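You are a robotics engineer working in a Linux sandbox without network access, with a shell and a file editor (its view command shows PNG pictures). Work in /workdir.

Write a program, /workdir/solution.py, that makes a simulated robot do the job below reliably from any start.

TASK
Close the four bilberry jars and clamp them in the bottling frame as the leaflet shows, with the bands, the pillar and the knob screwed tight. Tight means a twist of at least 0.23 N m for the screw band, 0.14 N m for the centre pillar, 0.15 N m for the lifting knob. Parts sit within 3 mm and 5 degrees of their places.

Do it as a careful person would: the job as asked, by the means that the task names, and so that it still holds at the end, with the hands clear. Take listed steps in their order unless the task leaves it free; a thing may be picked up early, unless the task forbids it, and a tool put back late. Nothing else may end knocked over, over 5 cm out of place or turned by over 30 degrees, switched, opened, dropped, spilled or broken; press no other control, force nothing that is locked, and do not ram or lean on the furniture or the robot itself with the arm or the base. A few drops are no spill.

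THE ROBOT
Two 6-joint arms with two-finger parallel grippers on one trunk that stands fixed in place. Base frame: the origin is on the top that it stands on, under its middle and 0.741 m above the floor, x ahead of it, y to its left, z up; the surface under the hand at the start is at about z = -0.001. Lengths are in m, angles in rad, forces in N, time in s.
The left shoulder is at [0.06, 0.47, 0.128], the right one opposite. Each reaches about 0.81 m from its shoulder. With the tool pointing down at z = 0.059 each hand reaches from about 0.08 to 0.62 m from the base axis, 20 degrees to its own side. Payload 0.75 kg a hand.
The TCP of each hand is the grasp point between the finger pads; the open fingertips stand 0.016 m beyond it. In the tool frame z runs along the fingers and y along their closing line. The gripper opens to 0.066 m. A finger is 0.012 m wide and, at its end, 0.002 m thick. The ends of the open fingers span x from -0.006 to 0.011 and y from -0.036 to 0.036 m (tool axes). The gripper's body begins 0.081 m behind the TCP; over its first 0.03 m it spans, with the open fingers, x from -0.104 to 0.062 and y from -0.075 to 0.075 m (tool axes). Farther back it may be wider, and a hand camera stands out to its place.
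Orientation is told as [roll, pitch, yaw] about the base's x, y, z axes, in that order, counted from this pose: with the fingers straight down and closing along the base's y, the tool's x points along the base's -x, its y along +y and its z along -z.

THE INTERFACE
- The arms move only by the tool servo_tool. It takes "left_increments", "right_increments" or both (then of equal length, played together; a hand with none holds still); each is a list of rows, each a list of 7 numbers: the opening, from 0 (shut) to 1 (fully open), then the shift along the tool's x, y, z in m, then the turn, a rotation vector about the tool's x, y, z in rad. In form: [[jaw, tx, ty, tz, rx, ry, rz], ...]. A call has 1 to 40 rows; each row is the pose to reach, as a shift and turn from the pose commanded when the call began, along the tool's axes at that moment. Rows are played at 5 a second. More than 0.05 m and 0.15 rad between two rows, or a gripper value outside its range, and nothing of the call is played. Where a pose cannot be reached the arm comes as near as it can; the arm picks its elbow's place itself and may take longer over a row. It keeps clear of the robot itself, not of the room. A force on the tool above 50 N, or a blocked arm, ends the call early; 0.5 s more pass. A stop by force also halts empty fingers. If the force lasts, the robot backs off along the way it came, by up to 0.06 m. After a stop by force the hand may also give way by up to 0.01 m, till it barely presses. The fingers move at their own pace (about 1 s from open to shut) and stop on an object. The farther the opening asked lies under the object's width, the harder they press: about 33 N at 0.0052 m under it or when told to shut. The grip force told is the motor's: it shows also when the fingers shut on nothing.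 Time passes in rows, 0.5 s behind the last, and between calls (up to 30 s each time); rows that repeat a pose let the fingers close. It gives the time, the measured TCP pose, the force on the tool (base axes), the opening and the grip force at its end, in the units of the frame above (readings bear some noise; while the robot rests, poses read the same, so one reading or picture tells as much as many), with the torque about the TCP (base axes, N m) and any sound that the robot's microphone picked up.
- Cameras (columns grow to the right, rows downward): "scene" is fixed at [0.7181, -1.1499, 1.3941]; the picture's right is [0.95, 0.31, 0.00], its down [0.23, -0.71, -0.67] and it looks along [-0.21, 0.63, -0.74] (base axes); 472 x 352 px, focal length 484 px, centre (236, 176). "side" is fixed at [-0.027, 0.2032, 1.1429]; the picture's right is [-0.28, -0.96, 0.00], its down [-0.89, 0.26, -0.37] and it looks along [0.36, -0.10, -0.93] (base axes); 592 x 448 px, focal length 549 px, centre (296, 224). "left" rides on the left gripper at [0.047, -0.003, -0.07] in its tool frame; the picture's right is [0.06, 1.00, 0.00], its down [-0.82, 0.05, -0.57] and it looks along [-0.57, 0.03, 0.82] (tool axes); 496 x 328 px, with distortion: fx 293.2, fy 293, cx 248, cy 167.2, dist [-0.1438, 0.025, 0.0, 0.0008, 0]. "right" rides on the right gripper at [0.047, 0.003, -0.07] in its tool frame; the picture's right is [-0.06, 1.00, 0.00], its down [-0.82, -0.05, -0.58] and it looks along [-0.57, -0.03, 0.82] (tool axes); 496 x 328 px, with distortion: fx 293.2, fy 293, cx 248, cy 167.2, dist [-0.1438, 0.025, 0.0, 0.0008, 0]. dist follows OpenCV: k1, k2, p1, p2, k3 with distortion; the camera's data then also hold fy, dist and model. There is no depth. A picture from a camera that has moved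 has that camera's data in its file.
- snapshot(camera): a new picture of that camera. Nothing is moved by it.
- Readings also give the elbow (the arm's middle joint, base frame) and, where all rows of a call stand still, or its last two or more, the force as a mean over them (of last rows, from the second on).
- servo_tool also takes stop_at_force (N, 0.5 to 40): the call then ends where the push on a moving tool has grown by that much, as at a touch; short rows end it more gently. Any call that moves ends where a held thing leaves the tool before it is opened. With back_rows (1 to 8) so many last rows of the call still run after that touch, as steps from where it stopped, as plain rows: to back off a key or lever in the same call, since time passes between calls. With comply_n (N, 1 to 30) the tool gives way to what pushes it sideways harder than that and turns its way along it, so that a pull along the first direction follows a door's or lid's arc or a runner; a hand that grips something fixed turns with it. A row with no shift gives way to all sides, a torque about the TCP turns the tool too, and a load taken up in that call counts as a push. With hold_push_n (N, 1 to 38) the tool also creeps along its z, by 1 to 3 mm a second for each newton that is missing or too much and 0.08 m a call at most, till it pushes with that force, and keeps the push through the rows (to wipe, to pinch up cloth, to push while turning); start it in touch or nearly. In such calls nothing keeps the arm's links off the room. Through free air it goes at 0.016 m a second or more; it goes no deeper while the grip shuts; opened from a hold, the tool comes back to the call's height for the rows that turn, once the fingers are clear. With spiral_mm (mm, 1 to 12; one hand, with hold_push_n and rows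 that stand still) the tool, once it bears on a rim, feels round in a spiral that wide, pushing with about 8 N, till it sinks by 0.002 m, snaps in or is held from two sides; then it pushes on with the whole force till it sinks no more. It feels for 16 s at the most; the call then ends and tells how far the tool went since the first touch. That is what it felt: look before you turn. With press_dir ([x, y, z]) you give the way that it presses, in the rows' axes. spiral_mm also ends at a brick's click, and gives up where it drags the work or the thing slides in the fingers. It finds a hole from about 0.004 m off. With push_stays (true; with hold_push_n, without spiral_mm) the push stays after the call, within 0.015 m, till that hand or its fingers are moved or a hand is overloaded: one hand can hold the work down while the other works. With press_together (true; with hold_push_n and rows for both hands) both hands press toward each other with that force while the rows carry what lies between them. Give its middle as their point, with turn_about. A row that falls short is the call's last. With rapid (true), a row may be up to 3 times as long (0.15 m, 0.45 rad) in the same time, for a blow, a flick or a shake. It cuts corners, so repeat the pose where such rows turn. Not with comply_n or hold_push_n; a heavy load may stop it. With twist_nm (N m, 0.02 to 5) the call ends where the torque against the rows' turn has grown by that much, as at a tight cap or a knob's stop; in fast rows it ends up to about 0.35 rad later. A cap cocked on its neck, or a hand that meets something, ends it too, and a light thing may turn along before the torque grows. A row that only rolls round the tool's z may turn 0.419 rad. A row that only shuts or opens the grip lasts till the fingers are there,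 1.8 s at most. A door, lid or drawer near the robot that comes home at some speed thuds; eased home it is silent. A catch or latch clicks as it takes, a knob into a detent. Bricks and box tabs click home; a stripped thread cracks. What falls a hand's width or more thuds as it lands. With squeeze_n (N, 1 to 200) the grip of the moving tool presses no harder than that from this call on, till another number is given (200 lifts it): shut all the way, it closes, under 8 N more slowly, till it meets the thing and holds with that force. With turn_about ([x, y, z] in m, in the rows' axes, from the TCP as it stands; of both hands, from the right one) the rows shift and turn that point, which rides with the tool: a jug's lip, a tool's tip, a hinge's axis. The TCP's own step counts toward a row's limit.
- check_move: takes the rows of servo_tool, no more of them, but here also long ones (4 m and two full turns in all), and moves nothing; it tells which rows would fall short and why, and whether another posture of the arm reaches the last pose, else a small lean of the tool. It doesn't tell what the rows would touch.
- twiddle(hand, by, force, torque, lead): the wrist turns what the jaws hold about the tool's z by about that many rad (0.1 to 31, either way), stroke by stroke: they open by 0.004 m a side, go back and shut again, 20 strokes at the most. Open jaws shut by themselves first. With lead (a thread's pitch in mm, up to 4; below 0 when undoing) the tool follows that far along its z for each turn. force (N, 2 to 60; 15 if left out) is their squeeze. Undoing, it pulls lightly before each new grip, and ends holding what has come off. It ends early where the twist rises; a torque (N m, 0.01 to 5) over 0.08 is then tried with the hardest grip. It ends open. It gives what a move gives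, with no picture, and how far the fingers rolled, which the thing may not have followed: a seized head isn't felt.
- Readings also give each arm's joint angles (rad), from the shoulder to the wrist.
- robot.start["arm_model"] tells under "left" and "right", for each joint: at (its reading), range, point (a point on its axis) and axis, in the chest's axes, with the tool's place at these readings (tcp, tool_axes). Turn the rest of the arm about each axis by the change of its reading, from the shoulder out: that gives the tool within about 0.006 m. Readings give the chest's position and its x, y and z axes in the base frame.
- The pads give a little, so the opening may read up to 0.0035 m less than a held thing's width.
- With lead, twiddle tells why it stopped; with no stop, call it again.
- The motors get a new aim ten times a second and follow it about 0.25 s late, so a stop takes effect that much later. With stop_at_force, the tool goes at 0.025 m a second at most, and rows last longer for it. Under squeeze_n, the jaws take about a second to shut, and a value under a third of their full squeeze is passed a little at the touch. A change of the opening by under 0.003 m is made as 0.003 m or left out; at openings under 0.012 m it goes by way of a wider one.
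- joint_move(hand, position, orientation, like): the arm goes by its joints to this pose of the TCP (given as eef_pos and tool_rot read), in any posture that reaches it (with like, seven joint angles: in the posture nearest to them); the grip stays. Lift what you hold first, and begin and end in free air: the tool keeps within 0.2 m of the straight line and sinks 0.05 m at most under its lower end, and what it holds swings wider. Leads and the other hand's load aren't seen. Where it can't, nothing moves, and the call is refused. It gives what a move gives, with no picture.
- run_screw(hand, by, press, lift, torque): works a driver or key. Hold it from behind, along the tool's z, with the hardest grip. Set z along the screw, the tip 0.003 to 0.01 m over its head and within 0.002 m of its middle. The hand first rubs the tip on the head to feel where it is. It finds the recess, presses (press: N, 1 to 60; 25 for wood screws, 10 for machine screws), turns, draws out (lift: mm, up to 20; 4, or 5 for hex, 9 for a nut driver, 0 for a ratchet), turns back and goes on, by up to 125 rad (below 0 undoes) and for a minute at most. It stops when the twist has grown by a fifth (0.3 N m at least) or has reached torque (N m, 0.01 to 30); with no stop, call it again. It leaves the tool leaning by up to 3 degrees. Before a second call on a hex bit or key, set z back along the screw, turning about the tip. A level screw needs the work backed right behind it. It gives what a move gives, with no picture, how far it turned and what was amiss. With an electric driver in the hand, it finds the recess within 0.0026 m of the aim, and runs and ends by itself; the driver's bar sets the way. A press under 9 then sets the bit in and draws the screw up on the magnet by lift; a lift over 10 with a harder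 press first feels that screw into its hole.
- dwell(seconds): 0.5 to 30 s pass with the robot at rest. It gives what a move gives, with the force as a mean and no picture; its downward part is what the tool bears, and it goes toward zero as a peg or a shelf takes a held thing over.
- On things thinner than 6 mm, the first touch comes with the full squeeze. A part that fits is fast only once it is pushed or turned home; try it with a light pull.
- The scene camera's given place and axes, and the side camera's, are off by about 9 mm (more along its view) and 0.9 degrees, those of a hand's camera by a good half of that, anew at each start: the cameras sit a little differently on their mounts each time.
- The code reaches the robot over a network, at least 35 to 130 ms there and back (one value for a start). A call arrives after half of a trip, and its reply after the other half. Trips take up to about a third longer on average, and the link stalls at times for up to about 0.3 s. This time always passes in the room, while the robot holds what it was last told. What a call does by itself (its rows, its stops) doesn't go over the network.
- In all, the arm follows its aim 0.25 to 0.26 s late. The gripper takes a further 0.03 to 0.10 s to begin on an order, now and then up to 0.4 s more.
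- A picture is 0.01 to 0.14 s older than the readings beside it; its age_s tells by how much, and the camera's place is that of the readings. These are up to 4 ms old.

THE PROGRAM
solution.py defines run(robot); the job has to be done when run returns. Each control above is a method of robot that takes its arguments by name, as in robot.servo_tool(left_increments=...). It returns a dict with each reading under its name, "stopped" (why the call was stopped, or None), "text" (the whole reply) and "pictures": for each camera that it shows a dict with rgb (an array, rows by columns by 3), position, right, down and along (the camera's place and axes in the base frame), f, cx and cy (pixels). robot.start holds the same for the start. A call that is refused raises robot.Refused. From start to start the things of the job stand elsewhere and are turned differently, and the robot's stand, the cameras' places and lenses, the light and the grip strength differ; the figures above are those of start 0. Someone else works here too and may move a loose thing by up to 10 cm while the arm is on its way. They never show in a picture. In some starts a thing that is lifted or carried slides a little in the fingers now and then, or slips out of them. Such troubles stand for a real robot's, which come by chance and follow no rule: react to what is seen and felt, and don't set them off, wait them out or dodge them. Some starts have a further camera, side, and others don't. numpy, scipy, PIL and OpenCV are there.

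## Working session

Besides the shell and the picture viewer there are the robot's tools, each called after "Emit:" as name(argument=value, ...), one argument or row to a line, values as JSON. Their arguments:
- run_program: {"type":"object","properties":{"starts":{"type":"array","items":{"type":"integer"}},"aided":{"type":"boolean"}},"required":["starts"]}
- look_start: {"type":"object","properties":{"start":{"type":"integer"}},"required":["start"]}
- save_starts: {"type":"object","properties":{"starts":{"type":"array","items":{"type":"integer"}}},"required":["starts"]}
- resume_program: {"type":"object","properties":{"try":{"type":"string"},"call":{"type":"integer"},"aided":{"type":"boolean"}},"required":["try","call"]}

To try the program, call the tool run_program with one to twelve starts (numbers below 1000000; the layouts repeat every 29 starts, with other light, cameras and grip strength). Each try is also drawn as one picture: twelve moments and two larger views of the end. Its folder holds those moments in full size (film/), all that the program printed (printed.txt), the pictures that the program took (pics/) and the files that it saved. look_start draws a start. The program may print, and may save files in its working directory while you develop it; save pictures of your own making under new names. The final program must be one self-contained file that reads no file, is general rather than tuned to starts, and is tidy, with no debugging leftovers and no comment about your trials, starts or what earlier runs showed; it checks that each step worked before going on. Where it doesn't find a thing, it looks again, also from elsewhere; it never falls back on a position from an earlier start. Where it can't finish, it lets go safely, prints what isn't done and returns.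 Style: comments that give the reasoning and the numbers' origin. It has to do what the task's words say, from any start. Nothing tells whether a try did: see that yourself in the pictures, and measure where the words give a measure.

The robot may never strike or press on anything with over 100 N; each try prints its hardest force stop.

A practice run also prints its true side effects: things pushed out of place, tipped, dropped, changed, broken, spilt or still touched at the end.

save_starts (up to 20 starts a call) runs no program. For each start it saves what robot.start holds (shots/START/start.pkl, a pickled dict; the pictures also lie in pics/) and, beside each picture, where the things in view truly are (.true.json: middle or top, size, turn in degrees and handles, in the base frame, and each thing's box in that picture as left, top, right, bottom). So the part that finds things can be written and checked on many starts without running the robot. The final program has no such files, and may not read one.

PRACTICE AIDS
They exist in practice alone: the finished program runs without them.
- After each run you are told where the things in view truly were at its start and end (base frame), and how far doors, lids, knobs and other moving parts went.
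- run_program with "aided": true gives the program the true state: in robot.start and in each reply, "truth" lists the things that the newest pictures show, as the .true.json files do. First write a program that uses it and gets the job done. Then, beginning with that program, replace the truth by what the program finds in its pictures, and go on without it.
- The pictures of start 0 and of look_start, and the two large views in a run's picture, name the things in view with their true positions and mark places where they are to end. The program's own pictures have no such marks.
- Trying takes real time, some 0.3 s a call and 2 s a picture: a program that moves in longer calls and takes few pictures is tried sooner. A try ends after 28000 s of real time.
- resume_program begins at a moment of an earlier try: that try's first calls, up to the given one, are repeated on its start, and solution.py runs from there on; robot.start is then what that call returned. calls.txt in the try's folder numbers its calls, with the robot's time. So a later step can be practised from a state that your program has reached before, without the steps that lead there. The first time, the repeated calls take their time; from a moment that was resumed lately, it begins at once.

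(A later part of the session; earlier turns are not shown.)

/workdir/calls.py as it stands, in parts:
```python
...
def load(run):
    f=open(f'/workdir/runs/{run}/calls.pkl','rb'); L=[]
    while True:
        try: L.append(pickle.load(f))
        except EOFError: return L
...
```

```bash
cd /workdir && cat src/i_job.py x/dev.py x/e6.py x/r.py mk.sh lg
```

```text
# ----------------------------------------------------------------------------------------
# The job
# ----------------------------------------------------------------------------------------

# Poses as Arm.polar_pose takes them. The first looks sweep the table; the last five go round
# the frame with the wrist turned ever farther, which tells the joints' offsets apart.
PARKED = (0.0, 0.2, 0.3, -0.1)
SWEEP = [(inward, 0.2, 0.3, -0.15) for inward in (-0.7, -0.2, 0.3, 0.8, 1.3, 1.85)]
ROUND = [(1.15, 0.38, 0.26, 0, 1.0), (1.0, 0.42, 0.26, 0, 0.2), (0.9, 0.42, 0.26, 0.1, -0.6),
         (0.9, 0.42, 0.26, 0, -1.4), (1.0, 0.42, 0.24, -0.1, -2.3)]


class Job:
    def __init__(self, robot):
        self.robot = robot
        self.arms = [Arm(robot, "left"), Arm(robot, "right")]
        self.scene = Scene(self.arms)
        self.tints = {}
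        self.busy = None  # the arm that is not parked

    def look(self, arm):
        reply = self.robot.snapshot(camera=arm.name)
        return View(arm, reply["pictures"][arm.name])

    def travel(self, arm, tcp, axes):
        if self.busy not in (arm, None):
            self.park()
        self.busy = arm
        if not arm.command_known and arm.tcp[2] > 0.12:
            arm.fix_command()
        if self.scene.room is None:
            return arm.go(arm.arc((arm.tcp, arm.axes), (tcp, axes)))
        return arm.go(route(self.scene, arm, tcp, axes))

    def park(self):
        if self.busy:
            self.travel(self.busy, *self.busy.polar_pose(*PARKED))
        self.busy = None

    def survey(self):
        scene, views = self.scene, []
        self.busy = self.arms[1]
        for arm in self.arms:
            own = []
            for pose in SWEEP + ROUND:
                self.travel(arm, *arm.polar_pose(*pose))
                own.append(self.look(arm))
            self.tints[arm] = table_tint(own)
            for view in own:
                view.colours = Colours(view, self.tints[arm])
            if not scene.calibrate(own):
                raise Trouble("the bottling frame was not found")
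            views += own
        scene.adjust(views)
        for shape, count in PARTS.items():
            scene.calibration.evidence += scene.find(shape, views, count)
            scene.adjust(views)
        scene.rack = [Thing(RACK, [*ring.top[:2], scene.table + RACK.height]) for ring in scene.loose if ring.shape is RING]
        scene.map_room(views)
        scene.calibration.evidence = []

    def take(self, arm, part, axes):
        scene, grip = self.scene, GRIPS[part.shape]
        arm.opening = OPEN
        tcp, sight = grip_place(part, axes), axes @ (PADS - arm.mount()[0])
        self.travel(arm, tcp + sight * max(scene.table + 0.135 - tcp[2], 0.05) / sight[2], axes)
        for spread, height in ((0.005, grip.depth + 0.012), (0.002, 0.004)):
            seen = Sighting(self.look(arm), part, standing(spread, 0.05 * bool(part.shape.sides)), scene.tall([part]))
            show('take', seen)
            if seen.support < 0.5:
                raise Trouble("lost")
            part.top, part.axes = seen.thing.top, seen.thing.axes
            tcp = grip_place(part, axes)
            if spread > 0.003:
                over = arm.within_reach(np.array([*tcp[:2], arm.tcp[2]]), axes)
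                arm.go(between((arm.tcp, arm.axes), (over, axes), 0.025, 0.13) + between((over, axes), (tcp + height * UP, axes), 0.02, 0.13))
            else:
                arm.creep(tcp + height * UP, axes, PADS, 0.008)
            log('  at', (arm.tcp - tcp - height * UP) @ axes * 1e3)
        arm.creep(tcp + MM * UP, axes, PADS)
        arm.centre(PADS, tcp + axes @ PADS, 0.0008)
        log('  at', (arm.tcp - tcp) @ axes * 1e3, arm.force)
        arm.set_fingers(grip.width if part.shape is RING else 0, grip.squeeze)
        log('  shut', (arm.tcp - tcp) @ axes * 1e3, arm.force, arm.width, arm.grip)
        arm.held = Thing(part.shape, (part.top - arm.tcp) @ arm.axes * [1, 0, 1], arm.axes.T @ part.axes)
        scene.loose.remove(part)
        stopped = arm.go([(arm.within_reach(arm.tcp + height * MM * UP, axes), arm.axes)
                          for height in (1, 3, 6, 9, 12, 18, 26, 36, 50)])
        if stopped:
            arm.fix_command()
        log('  lifted', (arm.tcp - tcp) @ axes * 1e3, arm.force, arm.width, arm.grip)


# ---- dev logging ----
import pickle as _pk, os as _os, traceback as _tb
np.set_printoptions(precision=2,suppress=True,linewidth=200)
_LOG=open('log.txt','w'); _R=[None]; _N=[0]
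def log(*a):
    print('%3d'%(_R[0].n if _R[0] else 0),*['%.4g'%x if isinstance(x,(float,np.floating)) else x for x in a],file=_LOG); _LOG.flush()
def show(txt,s):
    _os.makedirs('seen',exist_ok=True); v=s.view; t=s.thing; _N[0]+=1
    log('SEE',_N[0],txt,t.shape.name,'sup %.2f seen %.2f'%(s.support,s.seen),'d',(t.top-s.guess.top)@v.tool*1e3,rotation_vector(t.axes@s.guess.axes.T)@v.tool*1e3)
    P=v.project(t.at(s.points)); ok=np.ones(len(P),bool)
    if hasattr(s,'planes') and len(s.planes)==len(P): ok=(abs(s.equations(t,1)[0])<.9)&(s.clear>.25)
    im=cv2.resize(np.clip(v.image[...,::-1],0,255).astype('u1'),None,fx=2,fy=2,interpolation=cv2.INTER_CUBIC)
    for p,o in zip(P,ok): cv2.circle(im,tuple(int(x) for x in np.round(16*(2*p+.5))),20,(0,255,0) if o else (0,0,255),-1,cv2.LINE_AA,4)
    cv2.imwrite('seen/%03d.jpg'%_N[0],im[::-1,::-1])
    with open('seen/all.pkl','ab') as f: _pk.dump(dict(i=_N[0],call=_R[0].n,txt=txt,arm=v.arm.name,errors=v.arm.errors,angles=v.angles,read_pose=v.read_pose,width=v.width,shape=t.shape.name,top=t.top,axes=t.axes,gtop=s.guess.top,gaxes=s.guess.axes,support=s.support,seen=s.seen,others=[(o.shape.name,o.top,o.axes) for o in s.others]),f)
def truth(txt='',near=None,r=.03):
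    for t in _R[0].last.get('truth') or []:
        if near is None or norm(np.array(t['centre'][:2])-near[:2])<r: log('   TRUE',txt,t['name'],t['centre'],t['foot_top_z'],'yaw',t['yaw'],'tilt',t['tilt'],t['size'])
class Rec:
    def __init__(s,robot):
        s._r=robot; s.start=robot.start; s.Refused=robot.Refused; s.f=open('calls.pkl','wb'); s.n=0; s.last=robot.start; _pk.dump(('start',{},robot.start),s.f); _R[0]=s
    def __getattr__(s,k):
        def f(**kw):
            s.n+=1
            try: r=getattr(s._r,k)(**kw)
            except s.Refused as e:
                _pk.dump((k,kw,{'refused':str(e)}),s.f); s.f.flush(); log('REFUSED',k,e); raise
            _pk.dump((k,kw,r),s.f); s.f.flush(); s.last=r
            ex=[l for l in r['text'].split('\n') if not l.startswith(('left_','right_','chest','time','taken','truth')) and 'joints allow' not in l and 'stops so far' not in l]
            if ex or r['stopped']: log('   [%s]'%k,' '.join(ex).replace('; the commanded pose is now the measured one',''),'| STOP' if r['stopped'] else '')
            return r
        return f
_SHAPES={s.name:s for s in (FRAME,JAR,RING,DISC,BAND,PILLAR,PLATE,KNOB,RACK,SPOT)}
class _P(_pk.Pickler):
    def persistent_id(s,o):
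        if isinstance(o,Rec): return 'robot'
        if isinstance(o,Shape): return o.name
        if isinstance(o,type) and globals().get(o.__name__) is o: return 'class '+o.__name__
class _U(_pk.Unpickler):
    def persistent_load(s,p): return _R[0] if p=='robot' else globals()[p[6:]] if p.startswith('class ') else _SHAPES[p]
def save(job):
    with open('job%d.pkl'%_R[0].n,'wb') as f: _P(f).dump(job)
    log('SAVED')
def restore(robot,run,call):
    Rec(robot).n=call
    return _U(open('/workdir/runs/%s/job%d.pkl'%(run,call),'rb')).load()
def resume(robot,*states):
    Rec(robot); best=None
    for run,call in states:
        job=_U(open('/workdir/runs/%s/job%d.pkl'%(run,call),'rb')).load()
        d=sum(norm(a.angles-a.links.angles(robot.start[a.name+'_joint angles'])) for a in job.arms)
        if not best or d<best[0]: best=(d,job,run,call)
    _R[0].n=best[3]; log('RESUMED',best[2],best[0]); return best[1],best[2]
def true(name,near):
    T=[t for t in _R[0].last.get('truth') or [] if t['name']==name]
    return min(T,key=lambda t:norm(np.array(t['centre'])-near)) if T else dict(centre=[0,0,0],tilt=-1,yaw=0,foot_top_z=[0,0])
def in_hand(txt,a,sh):
    t=true(sh.name,a.tcp); log('   HAND',txt,(np.array(t['centre'])-a.tcp)@a.axes*1e3,'tilt',t['tilt'],'lean %.0f'%np.degrees(np.arccos(np.clip(-a.axes[2,2],-1,1))),'w',a.width,a.grip)
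JARS=[('011_start0',111),('011_start1',109),('011_start26',113)]
# rise of the top over the one below, depth of entry
FIT={JAR:(.081,.025),RING:(.001,.003),DISC:(.005,.007),BAND:(.002+.006,.010),PILLAR:(.062+.008,.004),PLATE:(.022,.033),KNOB:(.025+.006,.004)}
MOUTH=Shape('jar',52,81,rims=JAR.rims[:4])
def seat_of(below,shape): return Thing(shape,below.top+FIT[shape][0]*UP,about_z(yaw_of(below.axes)))
def put(job,leg,below,release=True):
    S=job.scene; a=leg.arm; sh=a.held.shape; entry=FIT[sh][1]; Y=about_z(yaw_of(leg.put))
    st=job.travel(a,grip_place(seat_of(below,sh),leg.put)+(entry+.03)*UP-Y[:,0]*(.07+.06*norm(leg.put[:2,2])),leg.put)
    v=job.look(a); in_hand('carried',a,sh)
    s=Sighting(v,a.tool.outside(a.held),[.002,.0005,.001,.005,.04,.005] if sh not in (RING,DISC) else [.002,.0005,.003,.05,.12,0],axes=v.tool); show('held',s); a.held=a.tool.inside(s.thing)
    if s.support<.5: raise Trouble('slip')
    S.follow_frame(v,[s.thing])
    if below.shape.rims:
        q=Sighting(v,Thing(MOUTH,below.top) if below.shape is JAR else below,standing(.001),[s.thing]); show('target',q); below.top=q.thing.top
    T=seat_of(below,sh)
    for share in (1,.5,0):
        R=leg.put; R=rotation(share*np.cross((R@a.held.axes)[:,2],UP))@R
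        if sh is JAR: R=about_z(wrap(yaw_of(S.frame.axes)-yaw_of(R@a.held.axes),np.pi/2))@R
        if a.reaches(T.top+(entry+.01)*UP-R@a.held.top,R): break
    def pose(rise): return T.top+rise*UP-R@a.held.top,R
    def where(txt):
        h=a.tool.outside(a.held); d=h.at([0,0,-sh.height])-T.at([0,0,-sh.height]); log('  ',txt,d@Y*1e3,'tilt',(h.axes[:2,2]*1e3).round(),'F',(a.force@Y).round(),a.width,a.grip); return d[2]
    foot=a.held.at([0,0,-sh.height]); dz=min(.004,entry+.001)
    over=a.within_reach(*pose(entry+.025)),R
    a.go(between((a.tcp,a.axes),over,.025,.13)+between(over,pose(entry+.012),.005,.13)); where('near')
    if sh is RING:
        tips=(R@(np.array([[-.001,0,TIP],[.009,0,TIP]])-foot).T)[2].min(); entry=max(entry,-tips)
    a.creep(*pose(entry+.005),foot,.004); a.creep(*pose(entry+.002),foot); a.centre(foot,T.top); z=where('centred')
    a.stir(foot,T.top,.0025,int(min(z,.012)/.001)+4,min(z,.012)); z0=z-min(z,.012); z=where('try')
    for r in (.004,.006):
        if z>z0+.002: a.stir(foot,T.top,r,16); z=where('stir')
    if z0>.001: a.stir(foot,T.top,.002,3+int(entry/.004),z+.001); where('down')
    if not release: return T,pose,where
    a.set_fingers(min(a.width+.008,OPEN)); where('open')
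    a.line(a.within_reach(a.tcp+(GRIPS[sh].depth+.012)*UP,a.axes),a.axes); a.opening=OPEN;  a.line(a.within_reach(a.tcp+.015*UP-.025*Y[:,0],a.axes),a.axes)
    v=job.look(a); s=Sighting(v,seat_of(below,sh),[.0015,.0015,.002,.04,.04,.02],S.tall() if sh is JAR else []); show('set',s)
    t=true(sh.name,T.top); log('   RESULT',(np.array(t['centre'])-true('bilberry jar',T.top)['centre'])@Y*1e3,t['tilt'],t['foot_top_z'])
    S.fitted.append(s.thing); return s.thing
def stage(job,sh,tops,release=True):
    S=job.scene; todo=list(range(len(tops)))
    while todo:
        P=[t for t in S.loose if t.shape is sh]
        if not P: break
        L=[[min((best_leg(S,a,p,seat_of(tops[g],sh)) for a in job.arms),key=lambda l:l.cost) for g in todo] for p in P]
        pm=min(itertools.permutations(range(len(todo)),len(P)),key=lambda pm:sum(min(L[i][j].cost,1e3) for i,j in enumerate(pm)))
        i,j=(max if sh is JAR else min)(enumerate(pm),key=lambda e:L[e[0]][e[1]].cost); leg=L[i][j]
        log('=====',sh.name,leg.arm.name,'lean',np.arccos(np.clip(-leg.take[2,2],-1,1)),'cost',leg.cost)
        try:
            job.take(leg.arm,P[i],leg.take); tops[todo[j]]=put(job,leg,tops[todo[j]]); todo.pop(j)
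        except Trouble as e:
            log('TROUBLE',e)
            if P[i] in S.loose: S.loose.remove(P[i])
        save(job)
def run(robot):
    job,name=resume(robot,*JARS); S=job.scene
    stage(job,RING,job.tops); stage(job,DISC,job.tops)
#!/bin/bash
cat src/*.py "$@" > solution.py; python3 -m py_compile solution.py; date
#!/bin/bash
# lg RUN [include-regex] [exclude-regex]
grep -E "${2:-.}" runs/$1*/log.txt -h | grep -vE "${3:-  at |SEE.*take}" | sed 's/  */ /g; s/\[ /[/g; s/ \]/]/g; s/sealing //; s/bottling //' | cut -c1-${W:-150}
```

```bash
cd /workdir && cat src/e_calib.py src/f_find.py lab.py calls.py mont.py; ls runs | tr '\n' ' '; cat shots/0/pics/000_scene.true.json | python3 -c "
import json,sys
d=json.load(sys.stdin)
for t in (d if isinstance(d,list) else d.get('things',d)): print(t)" | cut -c1-260
```

```text
# ----------------------------------------------------------------------------------------
# Calibrating the arms
# ----------------------------------------------------------------------------------------


class Calibration:
    """Adjusts the arms' errors, the table's height and the places of things that were seen
    from several poses, until all sightings agree (a bundle adjustment)."""

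    # How large each unknown is expected to be. The tool is told to be off by 2 to 6 degrees
    # in all, a hand camera by about 5 mm and half a degree, the table by up to 1 cm.
    ARM = np.array([0.02, 0.01, 0.01, 0.05, 0.035, 0.035] + [0.004] * 3 + [0.008] * 3 + [0.007] * 6)
    WOBBLE = np.array([0.0003] * 3 + [0.001] * 3)
    TABLE = 0.01

    def __init__(self, arms):
        self.arms, self.table = arms, 0.0
        self.evidence = []  # pairs of a sighting and the thing that it shows; None for fingers

    def add_fingers(self, view):
        sighting = Sighting(view, Thing(Fingers(view.width), view.tcp, view.tool), self.ARM[12:])
        if sighting.support > 0.6:
            self.evidence.append((sighting, None))

    def solve(self, patiences=(30, 10, 3, 1, 1)):
        views = list(dict.fromkeys(sighting.view for sighting, _ in self.evidence))
        things = list(dict.fromkeys(thing for _, thing in self.evidence if thing))
        sizes = [[self.TABLE]] + [self.ARM] * len(self.arms) + [self.WOBBLE] * len(views)
        sizes += [[0.05, 0.05, 0, 0, 0, 0.1 * bool(thing.shape.sides)] for thing in things]
        scale = np.concatenate(sizes)
        slots = dict(zip([self, *self.arms, *views, *things],
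                         np.split(np.arange(len(scale)), np.cumsum([len(size) for size in sizes]))))
        for patience in patiences:
            state = np.concatenate([[self.table], *(arm.errors for arm in self.arms),
                                    *(view.wobble for view in views), np.zeros(6 * len(things))]) / (scale + 1e-12)
            stiffness = np.ones(len(scale))
            for view in views:  # a view that fits badly may stray, and so pulls little
                stiffness[slots[view]] = 1 / (1 + (state[slots[view]] ** 2).sum() / (30 * patience))
            matrix, pull = np.diag(stiffness), stiffness * state
            for sighting, thing in self.evidence:
                used, motions = self.motions(sighting.view, thing, slots)
                shown = thing or Thing(None, sighting.view.tcp, sighting.view.tool)
                misses, slopes, weights = sighting.equations(shown, patience)
                slopes = slopes @ motions * scale[used]
                matrix[np.ix_(used, used)] += (slopes.T * weights) @ slopes
                pull[used] += (slopes.T * weights) @ misses
            step = -np.linalg.solve(matrix, pull) * scale
            self.table += step[0]
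            for arm in self.arms:
                arm.errors = arm.errors + step[slots[arm]]
            for view in views:
                view.wobble = view.wobble + step[slots[view]]
                view.update()
            for thing in things:
                moved = thing.moved(step[slots[thing]])
                thing.top, thing.axes = moved.top + step[0] * UP, moved.axes

    def motions(self, view, thing, slots):
        """The unknowns that bear on a sighting, and how each moves the thing against the camera."""
        top = thing.top if thing else view.tcp
        mount = -carried(top - view.eye) @ np.kron(np.eye(2), view.tool)
        if not thing:
            return slots[view.arm][12:], mount
        tool, foot = -carried(top - view.tcp), -carried(top - view.arm.links.shoulder)
        joints = tool @ view.arm.links.jacobian(view.angles)
        return (np.concatenate([slots[self], slots[view.arm], slots[view], slots[thing]]),
                np.hstack([np.eye(6)[:, 2:3], joints, foot, mount, tool, np.eye(6)]))


# ----------------------------------------------------------------------------------------
# Finding things on the table
# ----------------------------------------------------------------------------------------

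CELL = 0.004
# Maps of the table cover what the two arms can reach.
GRID = np.stack(np.meshgrid(np.arange(-0.25, 0.85, CELL), np.arange(-0.85, 0.95, CELL), [0.0], indexing="ij"), -1)[:, :, 0]


def ramp(value, low, high):
    return np.clip((value - low) / (high - low), 0, 1)


def mean_within(values, inner, outer):
    """The mean of a map over a ring round each cell."""
    span = np.arange(-int(outer / CELL) - 1, int(outer / CELL) + 2) * CELL
    radius = np.hypot(span, span[:, None])
    kernel = ramp(radius, outer + CELL / 2, outer - CELL / 2) * ramp(radius, inner - CELL, inner)
    return cv2.filter2D(values, -1, kernel / kernel.sum())


def tints(image):
    """Red and blue against green, as logarithms, which shade and exposure hardly change."""
    levels = np.log(image + 8)
    return levels[..., 0] - levels[..., 1], levels[..., 2] - levels[..., 1]


class Colours:
    """How much each pixel of a view looks like the table or like each kind of part, 0 to 1.

    The table is the one large surface that lacks red. The limits for the parts lie between
    their own tints (red, blue): berries (0.3, 0.25), rubber (0.5, -0.2), brass (0.2, -0.7),
    and those of the things beside them: wood (0.17, -0.17), steel and paper (0.05, 0).
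    """

    def __init__(self, view, table_tint):
        red, blue = tints(view.image)
        table_red, table_blue = table_tint
        self.table = ramp(red, 0.25 * table_red, 0.6 * table_red) * ramp(abs(blue - table_blue), 0.25, 0.15)
        # Pale and dark things stand out best in red, against the table's own level near by.
        level = np.log(view.image[..., 0] + 8)
        ground = cv2.blur(level * self.table, (91, 91)) / (cv2.blur(self.table, (91, 91)) + 1e-6)
        grey = ramp(red, 0.3, 0.2) * ramp(blue, -0.35, -0.2)
        steel = ramp(level - ground, 0.1, 0.35) * grey * (1 - self.table)
        self.like = {
            FRAME: steel, PLATE: steel, PILLAR: steel,
            JAR: ramp(np.minimum(red, blue + 0.05), 0.08, 0.22),
            RING: ramp(red, 0.22, 0.4) * ramp(blue, 0.1, 0) * ramp(red + blue, -0.2, 0),
            DISC: ramp(level - ground, 0.08, 0.3) * ramp(red, 0.06, -0.04) * grey,
            BAND: ramp(blue, -0.2, -0.4) * ramp(red + blue, -0.05, -0.25),
            KNOB: ramp(level - red - ground + table_red, -0.15, -0.45) * grey * (1 - self.table) * ramp(blue, 0.35, 0.2),
        }


# The radii (mm) between which a part's top shows its colour, and how deep under the top.
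FACES = {FRAME: (0, 100, 0), JAR: (0, 14, 6), RING: (19, 24, 0), DISC: (0, 21, 0), BAND: (17, 26, 3),
         PILLAR: (0, 9, 0), PLATE: (0, 85, 19), KNOB: (0, 17, 3)}


def table_tint(views):
    """The table's tint in one camera: the middle one among all pixels that lack red."""
    red, blue = tints(np.array([view.image[::8, ::8] for view in views]))
    lacking = red < 0.6 * np.percentile(red, 5)
    return np.median(red[lacking]), np.median(blue[lacking])


def candidates(shape, height, views, count):
    """The places where, over all views, a part's colour shows on its face and not round it."""
    inner, outer, depth = np.array(FACES[shape]) * MM
    points = GRID + (height - depth) * UP
    total, weights = np.zeros((2, *GRID.shape[:2])), 0.0
    for view in views:
        weight = view.shows(points) / (1 + (norm(points - view.eye) / 0.5) ** 4)
        pixels = view.project(points)
        total += weight * [sample(view.colours.like[shape], pixels), sample(view.colours.table, pixels)]
        weights = weights + weight
    colour, table = total / (weights + 0.05)
    score = mean_within(colour, inner, outer) - mean_within(colour, 1.2 * outer + 0.008, 1.5 * outer + 0.012)
    score *= ramp(mean_within(table, outer, outer + 0.06), 0.03, 0.15)
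    peaks = (score == ndimage.maximum_filter(score, int(2 * outer / CELL) + 1)) & (score > 0.08)
    order = np.argsort(-score[peaks])[:count]
    return [(Thing(shape, place + height * UP), value) for place, value in zip(GRID[peaks][order], score[peaks][order])]


# offline helpers
import glob,pickle,json,time,sys,os
exec(''.join(open(f).read() for f in sorted(glob.glob('/workdir/src/*.py'))))
from calls import load
from mont import mont
np.set_printoptions(precision=2,suppress=True,linewidth=200)
class Fake:
    def __init__(s,start): s.start=start
RUNS={**{s:f'008_start{s}' for s in (0,1,3,5,8,11,14,17,20,22,25,26)},2:'007_start2',27:'007_start27'}
def views_of(run):
    L=load(run); rb=Fake(L[0][2]); arms={n:Arm(rb,n) for n in('left','right')}; V=[]
    for k,kw,r in L[1:]:
        if k=='snapshot':
            v=View(arms[kw['camera']],r['pictures'][kw['camera']]); v.rgb=r['pictures'][kw['camera']]['rgb']; v.truth=r.get('truth'); V.append(v)
        elif 'left_eef_pos' in r:
            for a in arms.values(): a.read(r)
    return list(arms.values()),V
def old_views():
    rb=Fake(pickle.load(open('shots/1/start.pkl','rb'))); arms={n:Arm(rb,n) for n in('left','right')}; V=[]
    for l in pickle.load(open('runs/004_start1/log.pkl','rb')):
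        if l.get('pic') is None: continue
        a=arms[l['n']]; a.angles=a.links.angles(np.insert(l['q'],2,0)); a.read_pose=(np.array(l['p']),np.array(l['R'])); a.width=l['w']
        v=View(a,l['pic']); v.rgb=l['pic']['rgb']; V.append(v)
    return list(arms.values()),V
def draw(s,size=360,thing=None,pad=1.25,txt=''):
    v=s.view; t=thing or s.thing; P=v.project(t.at(s.points)); 
    if len(P)==0: return np.zeros((size,size,3),'u1')
    c=(P.max(0)+P.min(0))/2; h=max((P.max(0)-P.min(0)).max()*pad/2,12); k=size/2/h
    M=np.array([[-k,0,size/2+k*c[0]],[0,-k,size/2+k*c[1]]]); im=cv2.warpAffine(np.ascontiguousarray(v.rgb[...,::-1]),M,(size,size),flags=cv2.INTER_CUBIC)
    ok=np.ones(len(P),bool)
    if hasattr(s,'planes') and len(s.planes)==len(P): ok=(abs(s.equations(t,1)[0])<.9)&(s.clear>.25)
    for p,o in zip(P,ok): cv2.circle(im,tuple(int(x) for x in np.round(16*(M@np.r_[p,1]))),16,(0,255,0) if o else (0,0,255),-1,cv2.LINE_AA,4)
    cv2.putText(im,'%s %.2f %.2f'%(txt,s.support,s.seen),(2,12),0,.45,(0,255,255),1); return im
def truth_of(st):
    T={}
    for f in glob.glob(f'shots/{st}/pics/*.true.json'):
        d=json.load(open(f)); d=d if isinstance(d,list) else d.get('things',d)
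        for t in d: T[(t['name'],tuple(t['centre']))]=t
    return list(T.values())
SH={'bottling frame':FRAME,'bilberry jar':JAR,'sealing ring':RING,'glass disc':DISC,'screw band':BAND,'keeper plate':PLATE}
def true_things(st,table):
    return [Thing(SH[t['name']],[*t['centre'][:2],table+(0.028 if t['name']=='sealing ring' else SH[t['name']].height)],about_z(np.radians(t['yaw']))) for t in truth_of(st)]
def calib_truth(st,av=None):
    arms,V=av or views_of(RUNS[st]); C=Calibration(arms)
    for a in arms:
        for v in [v for v in V if v.arm is a][1:8:3]: C.add_fingers(v)
    C.solve(); T=true_things(st,0.0); fr=[t for t in T if t.shape is FRAME][0]; done=set()
    for sp in ([.015,.015,.015,.03,.03,.04],[.004]*3+[.01]*3):
        for v in V:
            v.update()
            if v in done: continue
            s=Sighting(v,fr,sp)
            if s.support>.7 and s.seen>.3: C.evidence.append((s,fr)); done.add(v)
        C.solve()
    for v in V: v.update()
    for t in T:
        if t is not fr: t.top[2]+=C.table
    return arms,V,C,T,fr
def rim_ids(s):
    sh=s.thing.shape; P=s.points/MM; ids=np.zeros(len(P),int); best=np.full(len(P),1e9); up=abs(s.tangents[:,2])>.5
    for i,((o,_),d,h) in enumerate(sh.rims):
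        e=norm(P[:,None,:2]-o).min(1)+abs(P[:,2]+d)+up*100; ids[e<best]=i; best=np.minimum(e,best)
    for i,((o,_),a,b) in enumerate(sh.walls):
        e=norm(P[:,None,:2]-o).min(1)+(~up)*100; ids[e<best]=i+len(sh.rims); best=np.minimum(e,best)
    out=np.where(up[:,None],unit(P*[1,1,0]),np.cross(s.tangents,UP)); return ids,out
def analyse(Cs,base=[1e-6]*6,lens=[1e-6]*3,link=1e-6,wob=None,zs=1e-6,show=True,pat=.7,armsd=None,grip=[1e-6]*6,dh=1e-6,common=[1e-6]*6):
    # one linear step with extra unknowns, shapes shared by all calibrations
    idx={}; sc=[]; st=[]
    def slot(k,s,v=None):
        if k not in idx: idx[k]=np.arange(len(sc),len(sc)+len(s)); sc.extend(s); st.extend(np.zeros(len(s)) if v is None else v)
        return idx[k]
    rows=[]
    for C in Cs:
        for s,t in C.evidence:
            v=s.view; a=v.arm; sl={C:slot(C,[.01],[C.table]),a:slot(a,C.ARM if armsd is None else armsd,a.errors),v:slot(v,C.WOBBLE if wob is None else wob,v.wobble)}
            if t: sl[t]=slot(t,[.05,.05,zs,1e-6,1e-6,.1 if t.shape.sides else 1e-6])
            u,M=C.motions(v,t,sl); m,J,w=s.equations(t or Thing(None,v.tcp,v.tool),1e9); U=[u]; A=[J@M]
            if t:
                U.append(slot((a,'base'),base)); A.append(-J@carried(t.top-a.links.shoulder))
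                el,wr,tc,_,_=a.links.chain(v.angles); U.append(slot((a,'link'),[link]*2)); A.append(-J[:,:3]@unit(np.array([el-a.links.shoulder,wr-el])).T)
                U.append(slot((a,'grip'),grip)); A.append(-J@carried(t.top-v.tcp)@np.kron(np.eye(2),v.tool))
                U.append(slot((C.arms[0],'common'),common)); A.append(-J@carried(t.top))
                U.append(slot((a,'gain'),[dh]*6)); A.append(-J@carried(t.top-v.tcp)@a.links.jacobian(v.angles)*(v.angles-[-a.side,.3,1.3,0,1.6,0]))
                sh=t.shape; n=len(sh.rims)+len(sh.walls); ids,out=rim_ids(s); oh=np.eye(n)[ids]
                U+=[slot((sh,'r'),[1e-6 if sh is FRAME else .001]+[.001]*(n-1)),slot((sh,'depth'),[1e-6]+[.002]*(n-1)),slot((sh,'top'),[1e-6 if sh is BAND else .003])]
                A+=[oh*(J[:,:3]*(out@t.axes.T)).sum(1)[:,None],-oh*J[:,2:3],J[:,2:3]]
                X=(t.at(s.points)-v.eye)@v.axes; X=unit(X); pl=s.planes*293
                U.append(slot((a,'lens'),lens)); A.append(np.c_[(pl[:,:2]*X[:,:2]).sum(1),pl[:,:2]*X[:,2:]])
            rows.append((np.concatenate(U),np.hstack(A),m,w))
    sc=np.array(sc); st=np.array(st); x=np.zeros(len(sc))
    for p in (3,1.5,pat,pat,pat):
        H=np.eye(len(sc)); g=st/sc; g=g.copy(); cost=0
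        for u,A,m,w in rows:
            r=m+A@x[u]; ww=w/(1+(r/p)**2); B=A*sc[u]; H[np.ix_(u,u)]+=(B.T*ww)@B; g[u]+=(B.T*ww)@m; cost+=(w*p*p*np.log1p((r/p)**2)).sum()
        cost+=(((st+x)/sc)**2).sum(); x=-np.linalg.solve(H,g)*sc
    W=np.array([(st+x)[i] for k,i in idx.items() if isinstance(k,View)]); print('cost %.0f  evid %.0f'%(cost,cost+np.linalg.slogdet(H)[1]),'wob',W.std(0)*1e3)
    if show:
        for k,i in idx.items():
            if isinstance(k,tuple) and sc[i].max()>2e-6 and (show>1 or isinstance(k[0],Shape)): print(k[0].name,k[1],x[i]*1e3)
            if isinstance(k,Arm) and show>1: print(k.name,(st+x)[i]*1e3)
    return idx,x
def add_parts(C,V,T,fr,kinds,sps=(.006,.003),far=.5,sup=.7):
    for sp in sps:
        C.evidence=[e for e in C.evidence if e[1] in(None,fr)]
        for t in T:
            if t.shape not in kinds: continue
            for v in V:
                if norm(v.eye-t.top)>far: continue
                s=Sighting(v,t,[sp,sp,.002,0,0,.3*(t.shape is PILLAR)+.02*(t.shape is JAR)],[o for o in T if o is not t and o.shape in(JAR,PILLAR)])
                if s.support>sup and s.seen>.6: C.evidence.append((s,t)); s.rel=(v.axes.T@(s.thing.top-v.eye),v.axes.T@s.thing.axes)
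        C.solve((10,3,1,1,1,1))
        for v in V: v.update()
        for s,t in C.evidence:
            if hasattr(s,'rel'): s.thing=Thing(t.shape,s.view.eye+s.view.axes@s.rel[0],s.view.axes@s.rel[1])
def start1():
    arms,V=old_views(); a2,V2=views_of(RUNS[1])
    for v in V2: v.arm=arms[v.arm.name=='right']
    arms,VV,C,T,fr=calib_truth(1,(arms,V+V2))
    for t in T:
        if t is not fr: t.top[0]-=.007
    T+=[Thing(KNOB,[.5096,.2475,C.table+KNOB.height]),Thing(PILLAR,[.4585,.124,C.table+PILLAR.height])]
    return arms,VV,C,T,fr
def hough(pairs,rs,ds,outline=lambda r:circle(r,48),minang=0):
    # pairs: (view,thing). mean edge agreement for each (depth, radius), near and far halves
    H=np.zeros((2,len(ds),len(rs))); N=H.copy()
    O=np.array([outline(r)[0] for r in rs]); n=outline(1)[1]; tg=np.cross(UP,np.pad(n,[(0,0),(0,1)]))
    P=np.concatenate([np.broadcast_to(O,(len(ds),)+O.shape),np.broadcast_to(-ds[:,None,None,None],(len(ds),)+O.shape[:2]+(1,))],-1).reshape(-1,len(n),3)*MM
    for v,t in pairs:
        e=(v.eye-t.top)@t.axes; W=t.at(P); px,nn=v.normals(W,tg@t.axes.T); ag=agreement(sample(v.grooves,px),nn); ok=v.shows(W); f=(unit(e[:2]-P[...,:2])*n).sum(-1)
        for k,sg in enumerate((1,-1)):
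            m=ok&(f*sg>.1); H[k]+=(ag*m).sum(1).reshape(H.shape[1:]); N[k]+=m.sum(1).reshape(H.shape[1:])
    return H/np.maximum(N,1)
def heat(H,rs,ds,k=8,txt=''):
    im=cv2.applyColorMap(np.clip(H/max(H.max(),.3)*255,0,255).astype('u1'),cv2.COLORMAP_TURBO); sx=k*(rs[1]-rs[0])*2; sy=k*(ds[1]-ds[0]); im=cv2.resize(im,None,fx=sx,fy=sy,interpolation=cv2.INTER_CUBIC)
    pk=(H==ndimage.maximum_filter(H,5))&(H>.55*H.max()); out=sorted([(round(float(H[i,j]),2),float(round(rs[j],2)),float(round(ds[i],2))) for i,j in zip(*np.nonzero(pk))])[::-1][:8]; print(txt,out)
    for j,r in enumerate(rs):
        if abs(r%5)<1e-6: cv2.putText(im,'|%d'%r,(int((j+.5)*sx)-2,10),0,.35,(255,255,255),1)
    for i,d in enumerate(ds):
        if abs(d%10)<1e-6: cv2.putText(im,'-%d'%d,(0,int((i+.5)*sy)+4),0,.35,(255,255,255),1)
    return im
def coloured(arms,V):
    for a in arms:
        tt=table_tint([v for v in V if v.arm is a])
        for v in V:
            if v.arm is a: v.colours=Colours(v,tt)
LOG=[]
def log(*a): LOG.append(a)
def seen_of(run):
    L=load(run); f=open(f'/workdir/runs/{run}/seen/all.pkl','rb'); S=[]
    while True:
        try: S.append(pickle.load(f))
        except EOFError: break
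    rb=Fake(pickle.load(open('/workdir/shots/0/start.pkl','rb'))); off=int(open(f'/workdir/runs/{run}/log.txt').read(4)) if 'arm_model' not in L[0][2] or L[0][2].get('time',0)>0 else 0
    for s in S:
        r=L[s['call']-off][2]; a=Arm(rb,s['arm']); a.errors=s['errors']; a.angles=s['angles']; a.read_pose=s['read_pose']; a.width=s['width']
        s['arm_']=a; s['pic']=r['pictures'][s['arm']]; s['truth']=r.get('truth')
    return S
def view_of(s):
    v=View(s['arm_'],s['pic']); v.rgb=s['pic']['rgb']; return v
def moves(run,ids,name='right'):
    L=load(run); off=int(open(f'/workdir/runs/{run}/log.txt').read(4)) if L[0][2].get('time')!=0 else 0
    a=Arm(Fake(pickle.load(open('/workdir/shots/0/start.pkl','rb'))),name); prev=None
    for i in ids:
        k,kw,r=L[i-off]
        if name+'_eef_pos' not in r: continue
        a.read(r); q=a.links.solve(*a.read_pose); p,R=a.read_pose
        if prev and name+'_increments' in kw:
            row=np.array(kw[name+'_increments'][-1]); c=a.links.solve(prev[1]+prev[2]@row[1:4],prev[2]@rotation(row[4:]))-prev[0]
            print(i,len(kw[name+'_increments']),'cmd',(c*1e3).round(0),'dq',((q-prev[0])*1e3).round(0),'dp',((p-prev[1])@about_z(q[0])*1e3).round(1),'F',(a.force@about_z(q[0])).round(0),a.width)
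        else: print(i,k,q)
        prev=(q,p,R)
import pickle,sys,numpy as np
def load(run):
    f=open(f'/workdir/runs/{run}/calls.pkl','rb'); L=[]
    while True:
        try: L.append(pickle.load(f))
        except EOFError: return L
if __name__=='__main__':
    from mont import mont
    L=load(sys.argv[1]); P=[list(r['pictures'].values())[0]['rgb'][::-1,::-1,::-1] for k,kw,r in L if k=='snapshot']
    ids=eval(sys.argv[5]) if len(sys.argv)>5 else range(len(P))
    mont([np.ascontiguousarray(P[i]) for i in ids],sys.argv[2],int(sys.argv[3]),float(sys.argv[4]))
import sys, cv2, numpy as np
def mont(files, out, cols=2, scale=1.0, crop=None):
    ims=[]
    for f in files:
        im=cv2.imread(f) if isinstance(f,str) else f
        if im is None: continue
        if crop: im=im[crop[1]:crop[3],crop[0]:crop[2]]
        im=cv2.resize(im,None,fx=scale,fy=scale,interpolation=cv2.INTER_CUBIC if scale>1 else cv2.INTER_AREA)
        if isinstance(f,str): cv2.putText(im,f[-28:],(3,12),0,0.4,(0,255,255),1)
        ims.append(im)
    h=max(i.shape[0] for i in ims); w=max(i.shape[1] for i in ims)
    rows=(len(ims)+cols-1)//cols
    M=np.zeros((rows*h,cols*w,3),np.uint8)
    for k,i in enumerate(ims):
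        M[k//cols*h:k//cols*h+i.shape[0],k%cols*w:k%cols*w+i.shape[1]]=i
    cv2.imwrite(out,M)
if __name__=='__main__':
    mont(sys.argv[4:],sys.argv[1],int(sys.argv[2]),float(sys.argv[3]))
003_start0 004_start1 005_start1 006_start1 007_start2 007_start27 008_start0 008_start1 008_start11 008_start14 008_start17 008_start20 008_start22 008_start25 008_start26 008_start3 008_start5 008_start8 009_start1 010_start1 010_start2 010_start5 011_start0 011_start1 011_start26 012_start0 013_start0 014_start0 015_start0 016_start0 017_start0 018_start0 019_start0 020_start0 021_start1 022_start0 023_start0 024_start0 025_start0 026_start0 {'name': 'bottling frame', 'centre': [0.336, 0.044, 0.022], 'size': [0.2, 0.2, 0.046], 'yaw': -77.0, 'tilt': 0, 'foot_top_z': [-0.001, 0.045], 'box': [198, 150, 255, 197]}
{'name': 'bilberry jar', 'centre': [0.097, 0.101, 0.039], 'size': [0.052, 0.052, 0.081], 'yaw': -65.0, 'tilt': 0, 'foot_top_z': [-0.001, 0.08], 'box': [168, 137, 182, 156]}
{'name': 'sealing ring', 'centre': [0.311, -0.131, 0.025], 'size': [0.047, 0.047, 0.004], 'yaw': -82.0, 'tilt': 0, 'foot_top_z': [0.023, 0.027], 'box': [199, 198, 212, 209]}
{'name': 'glass disc', 'centre': [0.398, -0.201, 0.005], 'size': [0.046, 0.046, 0.012], 'yaw': -79.0, 'tilt': 0, 'foot_top_z': [-0.001, 0.011], 'box': [215, 222, 229, 233]}
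{'name': 'bilberry jar', 'centre': [0.37, 0.318, 0.039], 'size': [0.052, 0.052, 0.081], 'yaw': 172.0, 'tilt': 0, 'foot_top_z': [-0.001, 0.08], 'box': [248, 115, 263, 136]}
{'name': 'sealing ring', 'centre': [0.384, -0.12, 0.025], 'size': [0.047, 0.047, 0.004], 'yaw': -82.0, 'tilt': 0, 'foot_top_z': [0.023, 0.027], 'box': [219, 201, 232, 212]}
{'name': 'glass disc', 'centre': [0.136, -0.07, 0.005], 'size': [0.046, 0.046, 0.012], 'yaw': -42.0, 'tilt': 0, 'foot_top_z': [-0.001, 0.011], 'box': [161, 178, 174, 188]}
{'name': 'bilberry jar', 'centre': [0.463, 0.28, 0.039], 'size': [0.052, 0.052, 0.081], 'yaw': -136.0, 'tilt': 0, 'foot_top_z': [-0.001, 0.08], 'box': [267, 125, 283, 148]}
{'name': 'sealing ring', 'centre': [0.458, -0.109, 0.025], 'size': [0.047, 0.047, 0.004], 'yaw': -82.0, 'tilt': 0, 'foot_top_z': [0.023, 0.027], 'box': [239, 204, 253, 215]}
{'name': 'glass disc', 'centre': [0.35, -0.382, 0.005], 'size': [0.046, 0.046, 0.012], 'yaw': -72.0, 'tilt': 0, 'foot_top_z': [-0.001, 0.011], 'box': [183, 260, 197, 273]}
{'name': 'bilberry jar', 'centre': [0.172, 0.299, 0.039], 'size': [0.052, 0.052, 0.081], 'yaw': -47.0, 'tilt': 0, 'foot_top_z': [-0.001, 0.08], 'box': [202, 107, 217, 128]}
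{'name': 'sealing ring', 'centre': [0.531, -0.099, 0.025], 'size': [0.047, 0.047, 0.004], 'yaw': -82.0, 'tilt': 0, 'foot_top_z': [0.023, 0.027], 'box': [260, 207, 273, 218]}
{'name': 'glass disc', 'centre': [0.551, -0.341, 0.005], 'size': [0.046, 0.046, 0.012], 'yaw': -145.0, 'tilt': 0, 'foot_top_z': [-0.001, 0.011], 'box': [245, 267, 260, 280]}
{'name': 'keeper plate', 'centre': [0.283, 0.486, 0.01], 'size': [0.176, 0.176, 0.022], 'yaw': 81.0, 'tilt': 0, 'foot_top_z': [-0.001, 0.021], 'box': [228, 91, 266, 117]}
{'name': 'screw band', 'centre': [0.438, -0.327, 0.009], 'size': [0.053, 0.053, 0.02], 'yaw': 119.0, 'tilt': 0, 'foot_top_z': [-0.001, 0.019], 'box': [213, 252, 229, 268]}
{'name': 'screw band', 'centre': [0.172, -0.173, 0.009], 'size': [0.053, 0.053, 0.02], 'yaw': -28.0, 'tilt': 0, 'foot_top_z': [-0.001, 0.019], 'box': [158, 198, 173, 213]}
```

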